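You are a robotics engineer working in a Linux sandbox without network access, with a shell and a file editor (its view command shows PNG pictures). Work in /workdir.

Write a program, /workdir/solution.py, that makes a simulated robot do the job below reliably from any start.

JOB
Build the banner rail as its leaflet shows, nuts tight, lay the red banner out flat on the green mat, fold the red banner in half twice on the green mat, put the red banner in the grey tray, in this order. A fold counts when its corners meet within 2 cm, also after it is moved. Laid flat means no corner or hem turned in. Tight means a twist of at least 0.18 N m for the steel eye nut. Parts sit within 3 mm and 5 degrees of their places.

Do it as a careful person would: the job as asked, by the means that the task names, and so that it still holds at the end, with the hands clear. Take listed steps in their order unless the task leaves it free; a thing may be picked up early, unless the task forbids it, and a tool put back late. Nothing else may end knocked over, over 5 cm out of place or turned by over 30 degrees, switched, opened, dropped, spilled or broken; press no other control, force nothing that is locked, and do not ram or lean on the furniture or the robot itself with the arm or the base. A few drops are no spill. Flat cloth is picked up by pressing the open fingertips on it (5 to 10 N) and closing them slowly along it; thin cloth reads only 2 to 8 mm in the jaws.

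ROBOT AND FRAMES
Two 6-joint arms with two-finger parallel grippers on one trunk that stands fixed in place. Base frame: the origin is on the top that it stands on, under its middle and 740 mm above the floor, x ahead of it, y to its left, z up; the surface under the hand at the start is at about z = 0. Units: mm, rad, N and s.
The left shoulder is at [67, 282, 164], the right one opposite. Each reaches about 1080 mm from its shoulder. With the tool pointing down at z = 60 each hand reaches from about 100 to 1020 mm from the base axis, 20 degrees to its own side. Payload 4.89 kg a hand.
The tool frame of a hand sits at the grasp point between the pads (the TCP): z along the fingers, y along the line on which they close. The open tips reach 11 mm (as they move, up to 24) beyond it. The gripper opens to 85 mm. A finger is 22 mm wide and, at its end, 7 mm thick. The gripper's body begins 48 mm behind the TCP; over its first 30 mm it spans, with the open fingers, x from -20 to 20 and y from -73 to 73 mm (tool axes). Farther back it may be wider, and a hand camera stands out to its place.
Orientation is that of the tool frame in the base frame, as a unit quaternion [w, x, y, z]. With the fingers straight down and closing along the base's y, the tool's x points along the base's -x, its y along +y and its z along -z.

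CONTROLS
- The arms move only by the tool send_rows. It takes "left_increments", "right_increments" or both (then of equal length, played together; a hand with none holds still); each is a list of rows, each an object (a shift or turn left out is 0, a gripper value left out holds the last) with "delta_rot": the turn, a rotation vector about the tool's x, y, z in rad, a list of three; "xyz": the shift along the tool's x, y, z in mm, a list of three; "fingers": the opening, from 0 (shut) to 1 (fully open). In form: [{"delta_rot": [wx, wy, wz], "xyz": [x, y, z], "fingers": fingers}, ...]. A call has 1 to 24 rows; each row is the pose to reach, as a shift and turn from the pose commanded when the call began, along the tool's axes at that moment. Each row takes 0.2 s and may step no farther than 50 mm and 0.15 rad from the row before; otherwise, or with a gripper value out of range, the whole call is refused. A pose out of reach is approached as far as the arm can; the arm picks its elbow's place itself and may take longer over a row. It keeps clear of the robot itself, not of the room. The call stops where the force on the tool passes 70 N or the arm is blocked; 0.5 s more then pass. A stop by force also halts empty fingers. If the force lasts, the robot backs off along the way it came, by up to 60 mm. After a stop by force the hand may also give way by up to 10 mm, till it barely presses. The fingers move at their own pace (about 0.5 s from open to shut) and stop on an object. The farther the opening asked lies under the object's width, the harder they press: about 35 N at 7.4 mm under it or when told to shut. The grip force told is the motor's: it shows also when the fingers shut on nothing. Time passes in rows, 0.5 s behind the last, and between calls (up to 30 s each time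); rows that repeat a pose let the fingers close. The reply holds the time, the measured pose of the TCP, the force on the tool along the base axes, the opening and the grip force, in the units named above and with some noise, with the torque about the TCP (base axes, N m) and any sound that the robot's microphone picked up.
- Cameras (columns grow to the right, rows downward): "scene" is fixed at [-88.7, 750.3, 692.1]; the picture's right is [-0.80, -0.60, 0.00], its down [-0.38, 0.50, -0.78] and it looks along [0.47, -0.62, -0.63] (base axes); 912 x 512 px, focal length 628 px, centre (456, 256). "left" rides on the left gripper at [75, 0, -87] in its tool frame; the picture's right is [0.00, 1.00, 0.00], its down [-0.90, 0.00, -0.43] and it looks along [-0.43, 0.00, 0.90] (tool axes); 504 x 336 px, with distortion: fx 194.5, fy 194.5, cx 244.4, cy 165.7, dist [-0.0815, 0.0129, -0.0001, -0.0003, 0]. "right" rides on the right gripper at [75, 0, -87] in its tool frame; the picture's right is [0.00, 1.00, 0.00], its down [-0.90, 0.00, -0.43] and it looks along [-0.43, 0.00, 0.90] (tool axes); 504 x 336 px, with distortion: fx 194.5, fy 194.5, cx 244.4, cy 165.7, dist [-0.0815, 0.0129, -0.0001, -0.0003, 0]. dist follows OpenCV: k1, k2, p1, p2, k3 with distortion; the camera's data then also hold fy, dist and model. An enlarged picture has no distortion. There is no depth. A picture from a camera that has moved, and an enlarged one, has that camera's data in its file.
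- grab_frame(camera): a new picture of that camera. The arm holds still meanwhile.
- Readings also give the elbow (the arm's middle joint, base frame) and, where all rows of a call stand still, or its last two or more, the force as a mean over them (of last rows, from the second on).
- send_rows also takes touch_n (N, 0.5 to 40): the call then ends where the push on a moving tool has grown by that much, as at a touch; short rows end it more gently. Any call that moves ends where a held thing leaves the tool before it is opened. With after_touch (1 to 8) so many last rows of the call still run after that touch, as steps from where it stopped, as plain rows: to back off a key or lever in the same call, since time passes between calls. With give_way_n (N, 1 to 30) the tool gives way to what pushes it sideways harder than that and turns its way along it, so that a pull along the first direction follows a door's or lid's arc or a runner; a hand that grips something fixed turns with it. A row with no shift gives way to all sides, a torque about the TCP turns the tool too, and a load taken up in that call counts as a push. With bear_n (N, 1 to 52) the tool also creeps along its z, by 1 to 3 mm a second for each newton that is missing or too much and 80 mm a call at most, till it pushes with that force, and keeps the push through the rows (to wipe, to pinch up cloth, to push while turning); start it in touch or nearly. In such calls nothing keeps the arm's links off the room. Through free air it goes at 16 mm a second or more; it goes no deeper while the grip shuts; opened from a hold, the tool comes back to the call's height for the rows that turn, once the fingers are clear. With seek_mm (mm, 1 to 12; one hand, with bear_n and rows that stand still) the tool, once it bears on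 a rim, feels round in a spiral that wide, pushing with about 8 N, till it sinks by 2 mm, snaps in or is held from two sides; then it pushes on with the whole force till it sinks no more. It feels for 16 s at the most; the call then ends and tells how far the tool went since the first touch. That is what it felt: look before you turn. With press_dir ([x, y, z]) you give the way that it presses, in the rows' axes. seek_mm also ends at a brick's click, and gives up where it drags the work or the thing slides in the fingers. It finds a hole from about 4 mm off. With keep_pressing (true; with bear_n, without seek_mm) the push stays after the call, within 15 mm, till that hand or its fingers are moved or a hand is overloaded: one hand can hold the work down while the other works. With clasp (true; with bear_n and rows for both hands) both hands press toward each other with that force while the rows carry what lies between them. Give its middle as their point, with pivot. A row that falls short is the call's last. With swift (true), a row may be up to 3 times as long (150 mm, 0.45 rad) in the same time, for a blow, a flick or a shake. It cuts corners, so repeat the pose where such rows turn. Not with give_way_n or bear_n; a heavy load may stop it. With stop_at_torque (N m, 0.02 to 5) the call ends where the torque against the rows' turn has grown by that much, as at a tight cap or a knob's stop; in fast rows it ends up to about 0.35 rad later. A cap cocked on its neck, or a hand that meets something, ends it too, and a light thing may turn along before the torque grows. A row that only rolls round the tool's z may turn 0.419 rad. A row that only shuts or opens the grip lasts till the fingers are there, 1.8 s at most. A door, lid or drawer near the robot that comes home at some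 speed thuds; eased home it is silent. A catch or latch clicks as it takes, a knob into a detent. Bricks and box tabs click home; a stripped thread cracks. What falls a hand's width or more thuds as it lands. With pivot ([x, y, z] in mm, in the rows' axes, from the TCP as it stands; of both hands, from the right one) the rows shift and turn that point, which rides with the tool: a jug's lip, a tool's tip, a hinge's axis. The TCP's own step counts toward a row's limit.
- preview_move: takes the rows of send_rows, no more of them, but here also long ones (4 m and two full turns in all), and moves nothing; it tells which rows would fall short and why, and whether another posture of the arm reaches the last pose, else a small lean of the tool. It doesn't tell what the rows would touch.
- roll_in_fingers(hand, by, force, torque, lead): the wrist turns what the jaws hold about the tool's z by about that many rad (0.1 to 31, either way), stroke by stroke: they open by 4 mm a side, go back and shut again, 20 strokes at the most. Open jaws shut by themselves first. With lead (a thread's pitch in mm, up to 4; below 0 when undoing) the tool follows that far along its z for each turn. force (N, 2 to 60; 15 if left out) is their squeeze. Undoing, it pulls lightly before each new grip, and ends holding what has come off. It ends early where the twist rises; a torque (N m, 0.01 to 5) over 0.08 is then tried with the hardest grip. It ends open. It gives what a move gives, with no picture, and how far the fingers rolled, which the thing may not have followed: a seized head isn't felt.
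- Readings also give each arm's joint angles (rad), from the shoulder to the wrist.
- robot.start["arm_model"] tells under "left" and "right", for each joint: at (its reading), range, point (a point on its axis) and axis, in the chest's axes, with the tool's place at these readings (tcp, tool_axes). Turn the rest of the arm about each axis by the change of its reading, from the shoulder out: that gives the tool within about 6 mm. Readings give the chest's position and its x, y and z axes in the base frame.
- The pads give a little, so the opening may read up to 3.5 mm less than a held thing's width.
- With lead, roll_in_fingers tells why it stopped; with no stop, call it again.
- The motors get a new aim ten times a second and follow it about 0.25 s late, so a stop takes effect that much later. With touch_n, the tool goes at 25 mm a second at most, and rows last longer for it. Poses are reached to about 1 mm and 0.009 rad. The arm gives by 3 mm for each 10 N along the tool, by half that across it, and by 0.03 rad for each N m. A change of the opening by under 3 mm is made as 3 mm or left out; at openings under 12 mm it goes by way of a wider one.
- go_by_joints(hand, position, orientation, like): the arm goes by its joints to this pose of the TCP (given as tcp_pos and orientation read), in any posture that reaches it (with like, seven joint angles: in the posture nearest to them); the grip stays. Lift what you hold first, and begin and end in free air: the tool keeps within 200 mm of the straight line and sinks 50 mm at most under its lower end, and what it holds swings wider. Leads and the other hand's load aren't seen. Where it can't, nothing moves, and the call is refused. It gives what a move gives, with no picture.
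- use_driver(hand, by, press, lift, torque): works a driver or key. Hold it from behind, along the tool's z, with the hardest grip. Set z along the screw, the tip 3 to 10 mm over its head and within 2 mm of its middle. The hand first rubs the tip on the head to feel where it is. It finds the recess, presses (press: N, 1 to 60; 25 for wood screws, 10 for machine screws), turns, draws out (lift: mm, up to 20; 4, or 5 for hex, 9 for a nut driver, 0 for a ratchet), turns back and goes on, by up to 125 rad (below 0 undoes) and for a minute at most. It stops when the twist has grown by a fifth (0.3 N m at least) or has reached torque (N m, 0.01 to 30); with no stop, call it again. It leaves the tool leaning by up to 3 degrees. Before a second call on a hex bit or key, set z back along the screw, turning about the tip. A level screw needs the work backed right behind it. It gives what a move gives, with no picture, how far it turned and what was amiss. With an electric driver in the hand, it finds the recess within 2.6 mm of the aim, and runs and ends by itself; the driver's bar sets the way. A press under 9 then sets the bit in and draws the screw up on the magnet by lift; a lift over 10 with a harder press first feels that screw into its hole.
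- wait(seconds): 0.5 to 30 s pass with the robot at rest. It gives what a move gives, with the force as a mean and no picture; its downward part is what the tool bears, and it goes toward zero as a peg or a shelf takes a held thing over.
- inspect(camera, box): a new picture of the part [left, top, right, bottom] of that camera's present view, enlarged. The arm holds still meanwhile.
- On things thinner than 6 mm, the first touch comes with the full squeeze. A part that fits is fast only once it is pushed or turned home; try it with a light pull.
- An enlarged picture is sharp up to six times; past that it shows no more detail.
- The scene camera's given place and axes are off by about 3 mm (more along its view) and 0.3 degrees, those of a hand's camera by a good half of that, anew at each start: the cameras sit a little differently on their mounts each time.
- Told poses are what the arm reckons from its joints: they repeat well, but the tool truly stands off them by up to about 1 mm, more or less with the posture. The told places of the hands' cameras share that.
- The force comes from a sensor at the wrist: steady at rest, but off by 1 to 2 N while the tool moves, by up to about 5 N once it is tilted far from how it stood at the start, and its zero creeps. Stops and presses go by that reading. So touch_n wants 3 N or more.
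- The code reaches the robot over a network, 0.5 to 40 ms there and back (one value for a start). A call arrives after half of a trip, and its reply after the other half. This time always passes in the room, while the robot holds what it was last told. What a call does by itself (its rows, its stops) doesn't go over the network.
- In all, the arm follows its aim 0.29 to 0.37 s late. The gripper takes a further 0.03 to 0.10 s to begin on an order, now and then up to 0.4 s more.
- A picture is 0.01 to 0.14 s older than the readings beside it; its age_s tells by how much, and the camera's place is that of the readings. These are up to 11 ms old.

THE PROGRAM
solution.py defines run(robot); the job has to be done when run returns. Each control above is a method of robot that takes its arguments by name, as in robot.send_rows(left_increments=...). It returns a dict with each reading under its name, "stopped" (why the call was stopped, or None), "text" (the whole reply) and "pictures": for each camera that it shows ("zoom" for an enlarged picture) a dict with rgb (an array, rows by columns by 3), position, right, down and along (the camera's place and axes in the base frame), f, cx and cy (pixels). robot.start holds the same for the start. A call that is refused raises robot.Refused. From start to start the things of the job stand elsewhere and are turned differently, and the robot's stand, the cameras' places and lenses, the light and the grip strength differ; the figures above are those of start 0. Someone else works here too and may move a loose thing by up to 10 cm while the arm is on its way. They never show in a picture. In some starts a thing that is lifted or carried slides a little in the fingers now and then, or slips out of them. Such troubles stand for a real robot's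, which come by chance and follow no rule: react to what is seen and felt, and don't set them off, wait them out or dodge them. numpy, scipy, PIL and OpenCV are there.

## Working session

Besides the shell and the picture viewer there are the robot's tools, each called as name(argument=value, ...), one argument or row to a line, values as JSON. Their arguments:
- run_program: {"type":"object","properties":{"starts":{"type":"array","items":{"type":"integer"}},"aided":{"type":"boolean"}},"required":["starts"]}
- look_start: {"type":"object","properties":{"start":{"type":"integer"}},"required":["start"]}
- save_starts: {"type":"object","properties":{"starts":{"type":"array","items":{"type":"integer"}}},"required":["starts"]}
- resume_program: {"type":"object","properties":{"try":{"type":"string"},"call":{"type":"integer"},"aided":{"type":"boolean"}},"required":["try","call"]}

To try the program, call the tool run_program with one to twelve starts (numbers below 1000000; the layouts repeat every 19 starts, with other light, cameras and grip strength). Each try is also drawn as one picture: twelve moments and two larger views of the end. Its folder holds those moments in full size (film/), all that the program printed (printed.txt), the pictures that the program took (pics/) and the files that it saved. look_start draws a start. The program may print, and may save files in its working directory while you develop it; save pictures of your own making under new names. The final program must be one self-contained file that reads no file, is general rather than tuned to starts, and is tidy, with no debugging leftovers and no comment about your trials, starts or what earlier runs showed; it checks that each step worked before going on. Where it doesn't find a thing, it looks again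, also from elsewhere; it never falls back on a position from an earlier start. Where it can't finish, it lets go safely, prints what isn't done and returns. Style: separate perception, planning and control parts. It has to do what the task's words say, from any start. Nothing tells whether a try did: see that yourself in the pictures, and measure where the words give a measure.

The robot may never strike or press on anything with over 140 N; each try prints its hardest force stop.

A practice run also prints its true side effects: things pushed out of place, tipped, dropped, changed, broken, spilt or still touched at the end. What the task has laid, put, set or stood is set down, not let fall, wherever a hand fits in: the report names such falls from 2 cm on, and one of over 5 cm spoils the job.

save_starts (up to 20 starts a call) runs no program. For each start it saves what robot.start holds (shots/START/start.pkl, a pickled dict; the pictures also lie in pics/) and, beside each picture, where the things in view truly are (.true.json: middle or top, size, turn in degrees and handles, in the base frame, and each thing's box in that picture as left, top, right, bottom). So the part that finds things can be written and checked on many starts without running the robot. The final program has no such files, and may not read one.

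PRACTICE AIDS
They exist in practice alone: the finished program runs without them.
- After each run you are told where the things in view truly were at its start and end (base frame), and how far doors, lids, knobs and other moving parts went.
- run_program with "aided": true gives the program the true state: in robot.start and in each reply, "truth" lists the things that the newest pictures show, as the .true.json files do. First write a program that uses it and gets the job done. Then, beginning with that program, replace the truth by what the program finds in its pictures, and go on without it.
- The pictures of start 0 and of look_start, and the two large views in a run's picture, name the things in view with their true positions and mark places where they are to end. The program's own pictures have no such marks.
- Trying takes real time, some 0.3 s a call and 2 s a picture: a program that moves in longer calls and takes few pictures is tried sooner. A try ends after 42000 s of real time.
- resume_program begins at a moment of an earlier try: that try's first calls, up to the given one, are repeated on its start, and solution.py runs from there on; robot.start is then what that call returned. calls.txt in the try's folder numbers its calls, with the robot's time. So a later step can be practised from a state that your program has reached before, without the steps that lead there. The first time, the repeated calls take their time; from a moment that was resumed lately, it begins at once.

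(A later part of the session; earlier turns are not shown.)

```bash
cd /workdir; cp -r src /tmp/src_v5; wc -l src/*.py dev/*
```

```text
   121 src/10_geometry.py
   232 src/20_vision.py
    98 src/22_shapes.py
   141 src/24_find.py
   226 src/30_banner.py
   119 src/40_grasps.py
   277 src/45_pinches.py
   135 src/50_arms.py
   101 src/52_eyes.py
   420 src/60_rail.py
   548 src/70_cloth.py
    32 src/80_run.py
    23 dev/an1.py
    15 dev/an10.py
    13 dev/an11.py
    16 dev/an12.py
     9 dev/an13.py
    16 dev/an14.py
    15 dev/an15.py
    13 dev/an16.py
    16 dev/an2.py
    14 dev/an3.py
    10 dev/an4.py
    19 dev/an5.py
    18 dev/an6.py
    19 dev/an7.py
    15 dev/an8.py
    19 dev/an9.py
    53 dev/base0.py
     2 dev/bg.sh
     3 dev/build.sh
    12 dev/c1.py
    20 dev/c2.py
    30 dev/c3.py
    15 dev/c4.py
    15 dev/c5.py
    56 dev/cl.py
    13 dev/cu.py
    35 dev/devlib.py
    34 dev/e2.py
   118 dev/e3.py
    26 dev/e4.py
    50 dev/e5.py
    76 dev/e6.py
    14 dev/e7.py
    17 dev/e8.py
    34 dev/e9.py
    65 dev/f1.py
    74 dev/f2.py
    62 dev/f3.py
    12 dev/f4.py
    13 dev/fv.py
    31 dev/g1.py
    22 dev/g2.py
    28 dev/g3.py
    35 dev/g4.py
    36 dev/g5.py
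    29 dev/g6.py
    38 dev/g7.py
    26 dev/glib.py
     3 dev/gm.sh
    74 dev/hooks.py
    17 dev/hp.py
    31 dev/lib.py
     2 dev/mk.sh
    79 dev/mock.py
    17 dev/pk.py
    12 dev/pv.py
     9 dev/r1.py
    15 dev/r2.py
    15 dev/sc.py
    15 dev/sheet.py
    42 dev/sim.py
    13 dev/st.py
    12 dev/sv.py
    12 dev/sv2.py
    18 dev/t1.py
    22 dev/t2.py
    11 dev/t3.py
    10 dev/t4.py
    14 dev/t5.py
     6 dev/t6.py
    20 dev/t7.py
    13 dev/t8.py
    30 dev/t9.py
    18 dev/tc1.py
     8 dev/tm.py
    11 dev/tr.py
    16 dev/tt1.py
    10 dev/tt2.py
     4 dev/v1.py
     8 dev/v2.py
  4381 total
```

```bash
cd /workdir; cat src/70_cloth.py
```

```text
# ======================================================================================
# Control: handling cloth
# ======================================================================================

SURVEY_HALF = vec(200, 340)
LOOKOUTS = ((400, -480), (250, -100), (480, 100))


class Fingers:
    """Looks at the banner, pinches it up, carries it, lets it go and slides it."""

    def __init__(self, arms, eyes, scene):
        self.arms, self.eyes, self.scene = arms, eyes, scene

    def standby(self, hand):
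        return at_height(on_mat(self.scene.mat, 30, SIDE[hand] * 440), 280), tool(ahead_of(self.scene.mat))

    def look_over(self, xy, height=370.0):
        """Takes the right hand high above a place, and the left one out of its way."""
        arms, mat = self.arms, self.scene.mat
        away = xy - ARM_BASE["right"]
        xy = ARM_BASE["right"] + unit(away) * np.clip(norm(away), 290, 750)
        if arms.position("left")[1] < xy[1] + 120 or norm(arms.position("left") - arms.position("right")) < 300:
            aside = aloft("right", at_height(on_mat(mat, -60, -190), 230), ahead_of(mat))
            arms.travel({"left": self.standby("left"), "right": aside}, 140, opening=44)
        arms.travel({"left": self.standby("left"), "right": (at_height(xy, height), tool(ahead_of(mat)))}, 140, opening=44)

    def survey(self):
        """The banner as the right hand sees it from above."""
        mat = self.scene.mat
        self.look_over(on_mat(mat, -20, 0))
        cloth = find_cloth(self.eyes.area("right", mat.xy, SURVEY_HALF), mat, mat.xy, SURVEY_HALF)
        if cloth and not cloth.cut_off:
            return cloth
        for lookout in (None,) + LOOKOUTS:
            if lookout:
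                self.look_over(vec(*lookout))
            cloth = find_cloth(self.eyes.whole("right"), mat, mat.xy, vec(400, 700), 2.5)
            if cloth:
                self.look_over(vec(cloth.centre[0] + 30, min(cloth.centre[1], mat.xy[1] + 120)))
                return find_cloth(self.eyes.area("right", cloth.centre, 290), mat, cloth.centre, 290) or cloth
        raise Failed("the banner is not to be seen")

    def tips(self, hand):
        position, axes = self.arms.aim[hand]
        return position + TIP_REACH * axes[:, 2]

    def holds(self, hand):
        return self.arms.width(hand) > 0.4

    def carry(self, stages, **options):
        """Follows stages with cloth in the hands that they name."""
        self.arms.follow(stages, **options)
        for hand in HANDS:
            goals = [stage[hand][0] for stage in stages if hand in stage]
            if goals and not self.holds(hand):
                raise Mishap(f"the banner slipped out of the {hand} hand")
            if goals:
                self.arms.expect_at(hand, goals[-1], 15.0)

    def rise(self, hands, height, step=30):
        self.arms.follow([{hand: (self.arms.position(hand) + height * UP,) for hand in hands}], step=step)

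    def come_over(self, touches, cloth, thickness):
        """Brings the hands over their spots and sees that the cloth, if one is given, lies where it lay."""
        over = {touch.hand: hovering(touch, 76)[:2] for touch in touches}
        idle = other(touches[0].hand)
        if idle not in over and not 0.4 < self.arms.width(idle) < 16:
            over[idle] = self.standby(idle)
        self.arms.travel(over, 130, opening=max(touches[0].opening, 20))
        if cloth:
            self.expect_unmoved(touches[-1], cloth, 1.5 * thickness)

    def come_down(self, touches, cloth, thickness):
        self.come_over(touches, cloth, thickness)
        self.arms.follow([{touch.hand: hovering(touch, thickness) for touch in touches}], step=30)

    def expect_unmoved(self, touch, cloth, slack):
        """Compares what a hand sees round its spot with the cloth as it was seen before."""
        near = find_cloth(self.eyes.area(touch.hand, touch.spot, 100), self.scene.mat, touch.spot, 100, 2.0)
        if near:
            depths = cloth.depth(near.plan.xy[near.plan.seen])
            if np.mean(np.where(near.mask[near.plan.seen], depths < -slack, depths > slack)) < 0.06:
                return
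        raise Mishap("the banner is no longer where it was seen")

    def press(self, strokes, force, gap):
        """Presses on the cloth, gap below the fingertips, and runs {hand: [(level shift, opening)]} on it."""
        tracks = {}
        for hand, stroke in strokes.items():
            position, axes = self.arms.aim[hand]
            tracks[hand] = [(position, axes, None)] * (3 + math.ceil(gap / 3)) + [
                (position + at_height(shift, 0), axes, opening) for shift, opening in stroke]
        self.arms.play(tracks, bear_n=force)

    def pinch(self, pinches, cloth, thickness):
        """Pinches the cloth up a little; puts it back and says so if a hand has nothing."""
        self.come_down(pinches, cloth, thickness)
        count, strokes = max(3, round(pinches[0].opening / 15)), {}
        for pinch in pinches:
            shares = [0] * (pinch.lead > 0) + [k / count for k in range(1, count + 1)] + [1]
            strokes[pinch.hand] = [(pinch.inward * (pinch.lead + share * pinch.drift * pinch.opening / 2),
                                    pinch.opening * (1 - share)) for share in shares]
        self.press(strokes, 7.0, thickness)
        self.rise(strokes, 25, 13)
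        caught = all(map(self.holds, strokes))
        if not caught:
            self.rise(strokes, -20, 20)
            self.unpinch(pinches)
        return caught

    def unpinch(self, pinches, extra=0.0):
        """Sets the fingertips down and spreads the ridge between them, the outer one going further by extra."""
        self.press({pinch.hand: [(-pinch.inward * share * (pinch.drift * pinch.opening / 2 + extra), pinch.opening * share)
                                 for share in (1 / 3, 2 / 3, 1, 1)] for pinch in pinches}, 5.0, 6.0)
        self.rise([pinch.hand for pinch in pinches], 60)

    def draw_off(self, stage):
        """Eases the jaws and takes them off the cloth by way of a stage, which lays the held ridge down."""
        halfway = {hand: ((self.arms.aim[hand][0] + position) / 2, axes) for hand, (position, axes) in stage.items()}
        self.arms.follow([{hand: (None, None, 18) for hand in stage}, halfway,
                          {hand: (*pose, 38) for hand, pose in stage.items()}, {},
                          {hand: (position + 50 * UP,) for hand, (position, _) in stage.items()}], step=25)

    def slide(self, slides, cloth=None):
        """Presses on the banner and moves it over the mat."""
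        self.come_down(slides, cloth, 6.0)
        count = int(np.clip(math.ceil(max(norm(slide.shift) for slide in slides) / 12), 2, 18))
        self.press({slide.hand: [(slide.shift * k / count, None) for k in range(1, count + 1)] for slide in slides}, 8.0, 6.0)
        self.rise([slide.hand for slide in slides], 40)

    def wipe(self, wipes, cloth):
        """Runs the shut fingertips just clear of the cloth, which tips over what stands up, and presses at the end."""
        self.come_over(wipes, cloth, 6.0)
        self.arms.follow([{wipe.hand: hovering(wipe._replace(spot=wipe.spot + share * wipe.shift), gap) for wipe in wipes}
                          for share, gap in ((0, 5), (0.24, 4.5), (0.44, 8), (0.76, 7), (1, 4))], step=25)
        self.press({wipe.hand: [] for wipe in wipes}, 8.0, 4.0)
        self.arms.follow([{wipe.hand: (self.arms.position(wipe.hand) + height * UP, None, opening) for wipe in wipes}
                          for height, opening in ((20, 0), (50, 30))])

    def recover(self):
        """After a mishap: lays what is still held on the mat, and draws the hands up and out."""
        arms, mat = self.arms, self.scene.mat
        holding = [hand for hand in HANDS if 0.4 < arms.width(hand) < 16]
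        if holding:
            spread = 130 if len(holding) > 1 else 190
            yaws = {hand: split_yaw(arms.aim[hand][1])[0] for hand in holding}
            lift = {hand: aloft(hand, at_height(self.tips(hand), max(self.tips(hand)[2], 110)), yaws[hand]) for hand in holding}
            over, down = ({hand: aloft(hand, at_height(on_mat(mat, 30, SIDE[hand] * spread), height), yaws[hand])
                           for hand in holding} for height in (110, 22))
            arms.follow([lift, over, down], step=40)
        arms.follow([{hand: (None, None, 44) for hand in HANDS}])
        clear = {}
        for hand in HANDS:
            position = arms.position(hand)
            away = position[:2] - ARM_BASE[hand]
            clear[hand] = (at_height(ARM_BASE[hand] + unit(away) * max(norm(away), 270), max(position[2], 130)),)
        arms.follow([clear])


class Spreader:
    """Opens the banner.

    Hung from one corner it trails the opposite one. Laid by these two it shows a third, which has a
    long hem in common with the first; laid by that hem it opens. What is left is slid out.
    """

    def __init__(self, arms, eyes, scene, fingers):
        self.arms, self.eyes, self.scene, self.fingers = arms, eyes, scene, fingers
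        self.misses, self.hem_lays, self.held_side = 0, 0, 0.0
        self.pulled_side = self.bunch = None
        self.tried = []  # what was done to the open banner since it was last laid

    def improve(self, sheet):
        """Takes one step toward a flat banner."""
        if not (sheet.is_open() and self.smooth(sheet) or self.by_hem(sheet)):
            self.by_corners(sheet.cloth)

    def smooth(self, sheet):
        """Wipes the tips down, then pulls out slack and opens corners by turns; tells whether there is hope in it."""
        tried, index = self.tried, int(np.argmax(sheet.gaps))
        if "wipe" not in tried:
            for count, wipes in enumerate(corner_wipes(sheet, self.scene)):
                self.fingers.wipe(wipes, None if count else sheet.cloth)
            tried.append("wipe")
            return True
        wide = sheet.gaps[index] > 2.4 * EAR_GAP
        if sheet.gaps[index] >= EAR_GAP and sheet.lies_on(self.scene.mat, 8) and tried[-1] in ("stretch", "wipe" * wide):
            moves = scrape_slides(sheet, index, self.scene) if tried.count("scrape") < 2 else None
            if moves:
                tried.append("scrape")
                self.fingers.slide(moves[0], sheet.cloth)
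                self.fingers.slide(moves[1])
                return True
            if wide:
                return False
        self.pulled_side, slides = stretch_slides(sheet, self.scene, self.pulled_side)
        if not slides or tried.count("stretch") >= 4:
            return False
        tried.append("stretch")
        self.fingers.slide(slides, sheet.cloth)
        return True

    def pinch(self, pinches, cloth, thickness):
        caught = self.fingers.pinch(pinches, cloth, thickness)
        self.misses = 0 if caught else self.misses + 1
        if not caught:
            raise Mishap("the fingers did not get the banner")

    def by_hem(self, sheet):
        """Lays the banner by the ends of a long hem; tells whether it had one worth taking.

        A banner that lay open already is turned over, which brings what was turned under to the top.
        """
        cloth = sheet.cloth
        if self.misses > 1 or self.hem_lays >= (3 if cloth.area > 0.85 * BANNER_SIZE.prod() else 1):
            return False
        for a, b, side in sorted(long_hems(cloth, self.scene.mat), key=lambda hem: (2 * self.held_side + 1) * hem[2]):
            pinches = [leg_pinch(hand, cloth, tip, [leg_toward(tip, partner.xy, 0.9)], self.scene, 6 * self.misses)
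                       for hand, tip, partner in (("left", a, b), ("right", b, a))]
            if all(pinches) and (side != self.held_side or cloth.area > 0.9 * BANNER_SIZE.prod()):
                self.pinch(pinches, cloth, 7)
                self.hem_lays += 1
                self.lay_by_hem(pinches, -side if sheet.is_open() else side)
                return True
        return False

    def by_corners(self, cloth):
        """Hangs the banner from its likeliest corner, lays it by a diagonal and, if it can, goes on to a hem."""
        first, front = self.take_first_corner(cloth)
        self.hem_lays, self.held_side, self.bunch, self.tried = 0, 0.0, None, []
        self.draw_out(first, cloth.centre)
        second = self.take_opposite_corner()
        if second is None:
            self.bunch = self.fingers.tips("right")[:2]
            return self.let_go_of(first)
        self.lay([second, first], 1, 215, (-150, 120), 440, 0)
        self.fingers.unpinch([second], 20)
        third = self.take_next_corner(first, front)
        if third is None:
            return self.fingers.unpinch([first], 20)
        self.lay_by_hem([third, first], -1)

    def take_first_corner(self, cloth):
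        """Returns the right hand's pinch and the face that it holds."""
        options = corner_pinches(cloth, self.scene, self.bunch)[:2]
        if self.misses >= len(options):
            options += filter(lambda option: option[0], [(heap_pinch("right", cloth, self.scene), None)])
        if not options:
            return self.fetch_back(cloth)
        pinch, front = options[self.misses % len(options)]
        self.pinch([pinch], cloth, 14)
        return pinch, front

    def fetch_back(self, cloth):
        """Has the left hand take a banner that lies beyond the right one's reach; it is then laid on the mat."""
        pinch = heap_pinch("left", cloth, self.scene)
        if pinch is None:
            raise Failed("the banner lies out of reach")
        self.pinch([pinch], cloth, 14)
        raise Mishap("the banner lay beyond the right hand's reach")

    def draw_out(self, pinch, middle):
        """Lifts the banner until it hangs free, and draws it along the mat as it comes down."""
        mat = self.scene.mat
        change, top = pinch.turn_to_partner(mat), on_mat(mat, 0, 220)
        stages = [{"right": aloft("right", at_height(xy, height), pinch.yaw - change * share)}
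                  for xy, height, share in ((middle, 200, 2 / 3), ((middle + top) / 2, 400, 1 / 3), (top, 490, 0))]
        self.fingers.carry(stages[:2] + [{**stages[2], "rows": 5}, {"rows": 3}], step=60, swing=0.3)
        self.fingers.carry([{"right": aloft("right", at_height(on_mat(mat, 0, left), height), pinch.yaw)}
                            for left, height in ((195, 470), (-30, 270), (-240, 75))], step=45)

    def let_go_of(self, pinch):
        self.arms.follow([{"right": aloft("right", at_height(self.fingers.tips("right"), 18), pinch.yaw)},
                          {"right": (None, None, 44), "rows": 2}], step=30)

    def look_from_left(self, middle, half):
        mat = self.scene.mat
        self.arms.travel({"left": (at_height(on_mat(mat, -25, 120), 310), tool(ahead_of(mat)))}, 200, opening=44)
        if not self.fingers.holds("right"):
            raise Mishap("the banner slipped out of the right hand")
        return find_cloth(self.eyes.area("left", middle, half), mat, middle, half)

    def take_opposite_corner(self):
        """Pinches the trailing end with the left hand."""
        held = self.fingers.tips("right")
        for attempt in range(3):
            cloth = self.look_from_left(on_mat(self.scene.mat, 0, 110), vec(170, 230))
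            tips = [tip for tip in (cloth.tips() if cloth else []) if norm(tip.xy - held[:2]) > 270]
            if not tips:
                return None
            tip = max(tips, key=lambda tip: norm(tip.xy - held[:2]) + 12 * cornerness(tip))
            toward = unit(held[:2] - tip.xy)
            legs = sorted(tip.legs, key=lambda leg: -min(leg.length, 80) - 20 * leg.along @ toward)
            pinch = leg_pinch("left", cloth, tip, legs, self.scene, 6 * attempt)
            if pinch and self.fingers.pinch([pinch], cloth, 9):
                pinch.pull_along(toward)
                return pinch
        return None

    def take_next_corner(self, first, front):
        """Pinches, with the left hand, a corner on top that has a long hem in common with the right hand's."""
        mat, held = self.scene.mat, self.fingers.tips("right")[:2]
        for attempt in range(2):
            cloth = self.look_from_left(on_mat(mat, -10, 40), vec(190, 260))
            tips = [tip for tip in (cloth.tips() if cloth else []) if 330 < norm(tip.xy - held) < 445
                    and (held - tip.xy) @ direction(ahead_of(mat)) > 100 and leg_toward(tip, held, 0.85)]
            tip = max(tips, key=cornerness, default=None)
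            if tip is None or cornerness(tip) < 0 or tip.front != front:
                return None
            pinch = leg_pinch("left", cloth, tip, [leg_toward(tip, held, 0.85)], self.scene, 6 * attempt)
            if pinch and self.fingers.pinch([pinch], cloth, 7):
                first.slant = math.pi / 2 * round(first.slant / (math.pi / 2) + 0.5)
                return pinch
        return None

    def lay_by_hem(self, pinches, side):
        self.held_side, self.tried = side, []
        self.lay(pinches, side, 250, (-165, 140) if side > 0 else (185, -108), 375, 45)
        self.fingers.unpinch(pinches, 20)

    def abreast(self, pinches, ahead, left, gap, height):
        """A stage with both hands side by side over the mat."""
        spots = {hand: on_mat(self.scene.mat, ahead, left + SIDE[hand] * gap / 2) for hand in HANDS}
        return {pinch.hand: aloft(pinch.hand, at_height(spots[pinch.hand], height), pinch.yaw) for pinch in pinches}

    def tauten(self, stage_for, gap, longest):
        """Widens the gap between the hands until the cloth pulls; returns the gap."""
        arms, way = self.arms, at_height(self.scene.mat.basis[0], 0)
        slack = arms.force("right") - arms.force("left")
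        while gap < longest:
            pull = (arms.force("right") - arms.force("left") - slack) @ way / 2
            if pull > 0.9:
                return gap - min(10.0, 2 * pull)
            gap = min(longest, gap + (20 if pull < 0.4 else 10))
            self.fingers.carry([stage_for(gap), {}, {}])
        return gap

    def lay(self, pinches, way, depth, course, longest, left):
        """Lifts the banner by two pinches until it hangs by depth, and draws it over the mat as it comes down."""
        mat, (start, end) = self.scene.mat, course
        tips = {hand: self.fingers.tips(hand) for hand in HANDS}
        gap = min(longest, norm(tips["left"] - tips["right"]))
        changes = {pinch.hand: pinch.turn_to_partner(mat) for pinch in pinches}
        stages = []
        for share, height in ((0.3, 0.5 * depth), (0.65, 0.9 * depth), (1.0, depth + 45)):
            stages.append({})
            for pinch in pinches:
                goal = on_mat(mat, start, left + SIDE[pinch.hand] * gap / 2)
                xy = goal + (1 - share) * (tips[pinch.hand][:2] - goal)
                yaw = pinch.yaw - (1 - share) * changes[pinch.hand]
                stages[-1][pinch.hand] = aloft(pinch.hand, at_height(xy, height), yaw)
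        self.fingers.carry(stages + [{"rows": 3}], step=45)
        gap = self.tauten(lambda gap: self.abreast(pinches, start, left, gap, depth + 45), gap, longest)
        stages = [self.abreast(pinches, start + way * ahead, left, gap - 8 * (height < 50), height)
                  for ahead, height in descent(depth, abs(end - start))]
        last = {"rows": 2}
        for pinch in pinches:
            spot = on_mat(mat, end, left + SIDE[pinch.hand] * (gap / 2 - 20))
            axes = stance(pinch.hand, [spot, spot - pinch.inward * 42], pinch.yaw, pinch.opening, self.scene)
            axes = aloft(pinch.hand, at_height(spot, 0), pinch.yaw)[1] if axes is None else axes
            last[pinch.hand] = by_tips(at_height(spot, MAT_TOP + 7 + 11 * abs(axes[2, 0])), axes)
        self.fingers.carry(stages + [last], step=42)


class Folder:
    """Folds the banner by lifting it at the line of the fold and drawing it down over the mat."""

    SPINE_OPENING, GATHERED, EASE = 78, 30, 13

    def __init__(self, arms, scene, fingers):
        self.arms, self.scene, self.fingers = arms, scene, fingers

    def held_at(self, pinches, middle, height, way, tilt, share=1.0):
        """A stage with the held line turned, by this share, square to the way, and the hands leaning that way by tilt."""
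        line = pinches[0].spot - pinches[1].spot
        square = across(way) * np.sign(across(way) @ direction(ahead_of(self.scene.mat)))
        turned, stage = share * wrap(heading(square) - heading(line)), {}
        for pinch in pinches:
            spot = middle + direction(heading(line) + turned) * SIDE[pinch.hand] * norm(line) / 2
            axes = leaned(turn(UP * turned) @ pinch.axes, heading(way), tilt)
            stage[pinch.hand] = in_reach(pinch.hand, at_height(spot, height), axes)
        return stage

    def drape(self, pinches, lift, way, depth, course, tilt):
        """After the stages of the lift, lets the banner hang from the held line and draws it along as it comes down."""
        start, end = course
        self.fingers.carry(lift + [self.held_at(pinches, start, depth + 24, way, 0.3)], step=30)
        stages = [self.held_at(pinches, start + unit(end - start) * ahead, height, way, lean)
                  for (ahead, height), lean in zip(descent(depth, norm(end - start)), (0.35, 0.35, 0.35, tilt))]
        self.fingers.carry(stages + [self.held_at(pinches, end, 12, way, tilt)], step=30)
        self.fingers.draw_off(self.held_at(pinches, end + 58 * tilt * way, 46 * tilt, way, tilt))

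    def first_fold(self, sheet):
        """Halves the long sides; tells whether the line of the fold was in reach.

        The weave makes hanging cloth lean to one side of its face, so it is drawn along a little aslant.
        """
        mat, (far_left, near_left, near_right, far_right) = self.scene.mat, sheet.corners
        ends = [(far_left + far_right) / 2, (near_left + near_right) / 2]
        pinches = fold_pinches(ends, (10, 10), (0.1, -0.1), (50, 50), self.scene)
        if pinches is None:
            return False
        if not self.fingers.pinch(pinches, sheet.cloth, 6):
            raise Mishap("the fingers did not get the banner")
        lift = [{pinch.hand: (self.arms.aim[pinch.hand][0] + 100 * UP,) for pinch in pinches}]
        slant = 25 if sheet.front else -25
        self.drape(pinches, lift, mat.basis[0], 200, (on_mat(mat, -slant, -115), on_mat(mat, slant, 160)), 0.6)
        return True

    def take_both_layers(self, spine, hems, cloth):
        """The pinch at the first fold raises a ridge for the other hand to follow.

        That hand gathers the two loose hems only part way and shuts off the mat, where the inner one can give.
        """
        arms, fingers = self.arms, self.fingers
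        fingers.come_over([spine, hems], cloth, 10)
        arms.follow([{"left": hovering(spine, 10), "right": hovering(hems, 35)}], step=30)
        fingers.press({"left": [(vec(0, 0), opening) for opening in closing(spine.opening, 0)]}, 7.0, 8)
        arms.follow([{"left": (arms.position("left") + 14 * UP,), "right": hovering(hems, 10)}], step=13)
        fingers.press({"right": [(vec(0, 0), opening) for opening in closing(hems.opening, self.GATHERED)]}, 7.0, 8)
        eased = arms.position("right") + self.EASE * UP
        arms.move("right", eased, opening=self.GATHERED + 4)
        arms.follow([{"right": (eased, None, opening)} for opening in (26, 18, 10, 0, 0)])
        arms.follow([{"right": (None, None, 0)}])
        fingers.rise(HANDS, 20, 13)
        if not all(map(fingers.holds, HANDS)):
            fingers.rise(HANDS, -25, 20)
            fingers.unpinch([spine, hems])
            raise Mishap("the fingers did not get the banner at both ends")

    def second_fold(self, sheet):
        """Halves it the other way and turns it so that the new fold faces the tray; tells whether it was in reach."""
        mat, (far_left, near_left, near_right, far_right) = self.scene.mat, sheet.corners
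        ends = [(far_left + near_left) / 2, (far_right + near_right) / 2]
        pinches = fold_pinches(ends, (18, 22), (0.2, -0.05), (self.SPINE_OPENING, 85), self.scene)
        if pinches is None:
            return False
        self.take_both_layers(*pinches, sheet.cloth)
        start, end = on_mat(mat, 25, 240), on_mat(mat, 50, 55)
        here, way = (pinches[0].spot + pinches[1].spot) / 2, unit(end - start)
        lift = [self.held_at(pinches, here + share * (start - here), 136, way, 0.3 * share, share)
                for share in (0, 0.25, 0.5, 0.75)]
        self.drape(pinches, lift, way, 114, (start, end), 0.8)
        return True


class Stower:
    """Draws the folded banner by its last fold over the tray's rim and lays it down inside."""

    GRIP = (56, 10)

    def __init__(self, arms, eyes, scene, fingers):
        self.arms, self.eyes, self.scene, self.fingers = arms, eyes, scene, fingers

    def find_tray(self):
        scene = self.scene
        for guess in [scene.tray or beside(scene.mat)] + [Box(xy, ahead_of(scene.mat), TRAY_SIZE) for xy in LOOKOUTS]:
            self.fingers.look_over(guess.xy + (40, 0), 340)
            scene.tray = find_tray(self.eyes.whole("right"), guess, vec(240, 200))
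            if scene.tray:
                return
        raise Failed("the grey tray was not found")

    def stow(self, sheet):
        """Tells whether the folded banner was in reach."""
        fingers, scene = self.fingers, self.scene
        self.find_tray()
        pinch = spine_pinch(sheet, scene, *self.GRIP)
        if pinch is None:
            return False
        if not fingers.pinch([pinch], sheet.cloth, 14):
            raise Mishap("the fingers did not get the folded banner")

        def held_at(xy, height, share=1.0):
            yaw = pinch.yaw + share * wrap(heading(scene.tray.basis[1]) - heading(pinch.inward))
            return {"right": aloft("right", at_height(xy, height), yaw)}

        here, before = fingers.tips("right")[:2], scene.tray.point(0, TRAY_SIZE[1] / 2 + 55)
        if scene.tray.outside(here) > 110:
            fingers.carry([held_at(here + 0.7 * (before - here), 32, 0.7), held_at(before, 62)], step=30)
        else:
            fingers.carry([held_at(here, 62)], step=30)
        scene.tray = find_tray(self.eyes.whole("right"), scene.tray, 120) or scene.tray
        course = [(side, height) for side, height in ((166, 62), (100, 70), (30, 55), (-45, 22), (-45, 16))
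                  if side <= scene.tray.local(fingers.tips("right"))[1] + 20 or side < 0]
        fingers.carry([held_at(scene.tray.point(0, side), height) for side, height in course], step=25)
        fingers.draw_off(held_at(scene.tray.point(0, -65), 34))
        return True

    def survey(self):
        """The banner in the tray, or None if it is not seen there."""
        tray = self.scene.tray
        self.fingers.look_over(tray.xy + (50, 0), 300)
        view = self.eyes.area("right", tray.xy, 200)
        tray = self.scene.tray = find_tray(view, tray, 60) or tray
        cloth = find_cloth(view, Box(tray.xy, tray.angle, TRAY_SIZE - 24), tray.xy, 200, z=TRAY_FLOOR + 5)
        return cloth if cloth and not cloth.cut_off else None


class BannerJob:
    """Looks at the banner again and again, and does what its state calls for."""

    LEFT_TO_DO = ("laying the banner flat", "folding it", "folding it", "putting it in the tray")

    def __init__(self, arms, eyes, scene):
        self.scene, self.fingers = scene, Fingers(arms, eyes, scene)
        self.spreader = Spreader(arms, eyes, scene, self.fingers)
        self.folder = Folder(arms, scene, self.fingers)
        self.stower = Stower(arms, eyes, scene, self.fingers)
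        self.stage = 0  # seen so far, in this order: 1 flat, 2 halved, 3 quartered

    def do(self):
        for _ in range(45):
            try:
                if self.step():
                    return
            except Mishap as mishap:
                print("trying again:", mishap)
                self.fingers.recover()
        raise Failed(self.LEFT_TO_DO[self.stage] + " did not succeed")

    def step(self):
        """Tells whether the banner lies folded in the tray afterwards."""
        mat = self.scene.mat
        sheet = Sheet(self.fingers.survey(), mat)
        on_the_mat = sheet.lies_on(mat, 20)
        if sheet.is_quartered() and (self.stage == 3 or self.stage == 2 and on_the_mat):
            self.stage = 3
            if self.stower.stow(sheet):
                return self.is_stowed()
        elif sheet.is_halved() and (self.stage == 2 or self.stage == 1 and on_the_mat):
            self.stage = 2
            if self.folder.second_fold(sheet):
                return False
        elif sheet.is_flat() and sheet.lies_on(mat, 8) and self.spreader.tried:
            self.stage = 1
            if self.folder.first_fold(sheet):
                return False
        self.stage = 0
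        self.spreader.improve(sheet)
        return False

    def is_stowed(self):
        cloth = self.stower.survey()
        sheet = cloth and Sheet(cloth, self.scene.tray)
        return bool(sheet) and sheet.is_quartered() and sheet.lies_on(self.scene.tray, 0)
```

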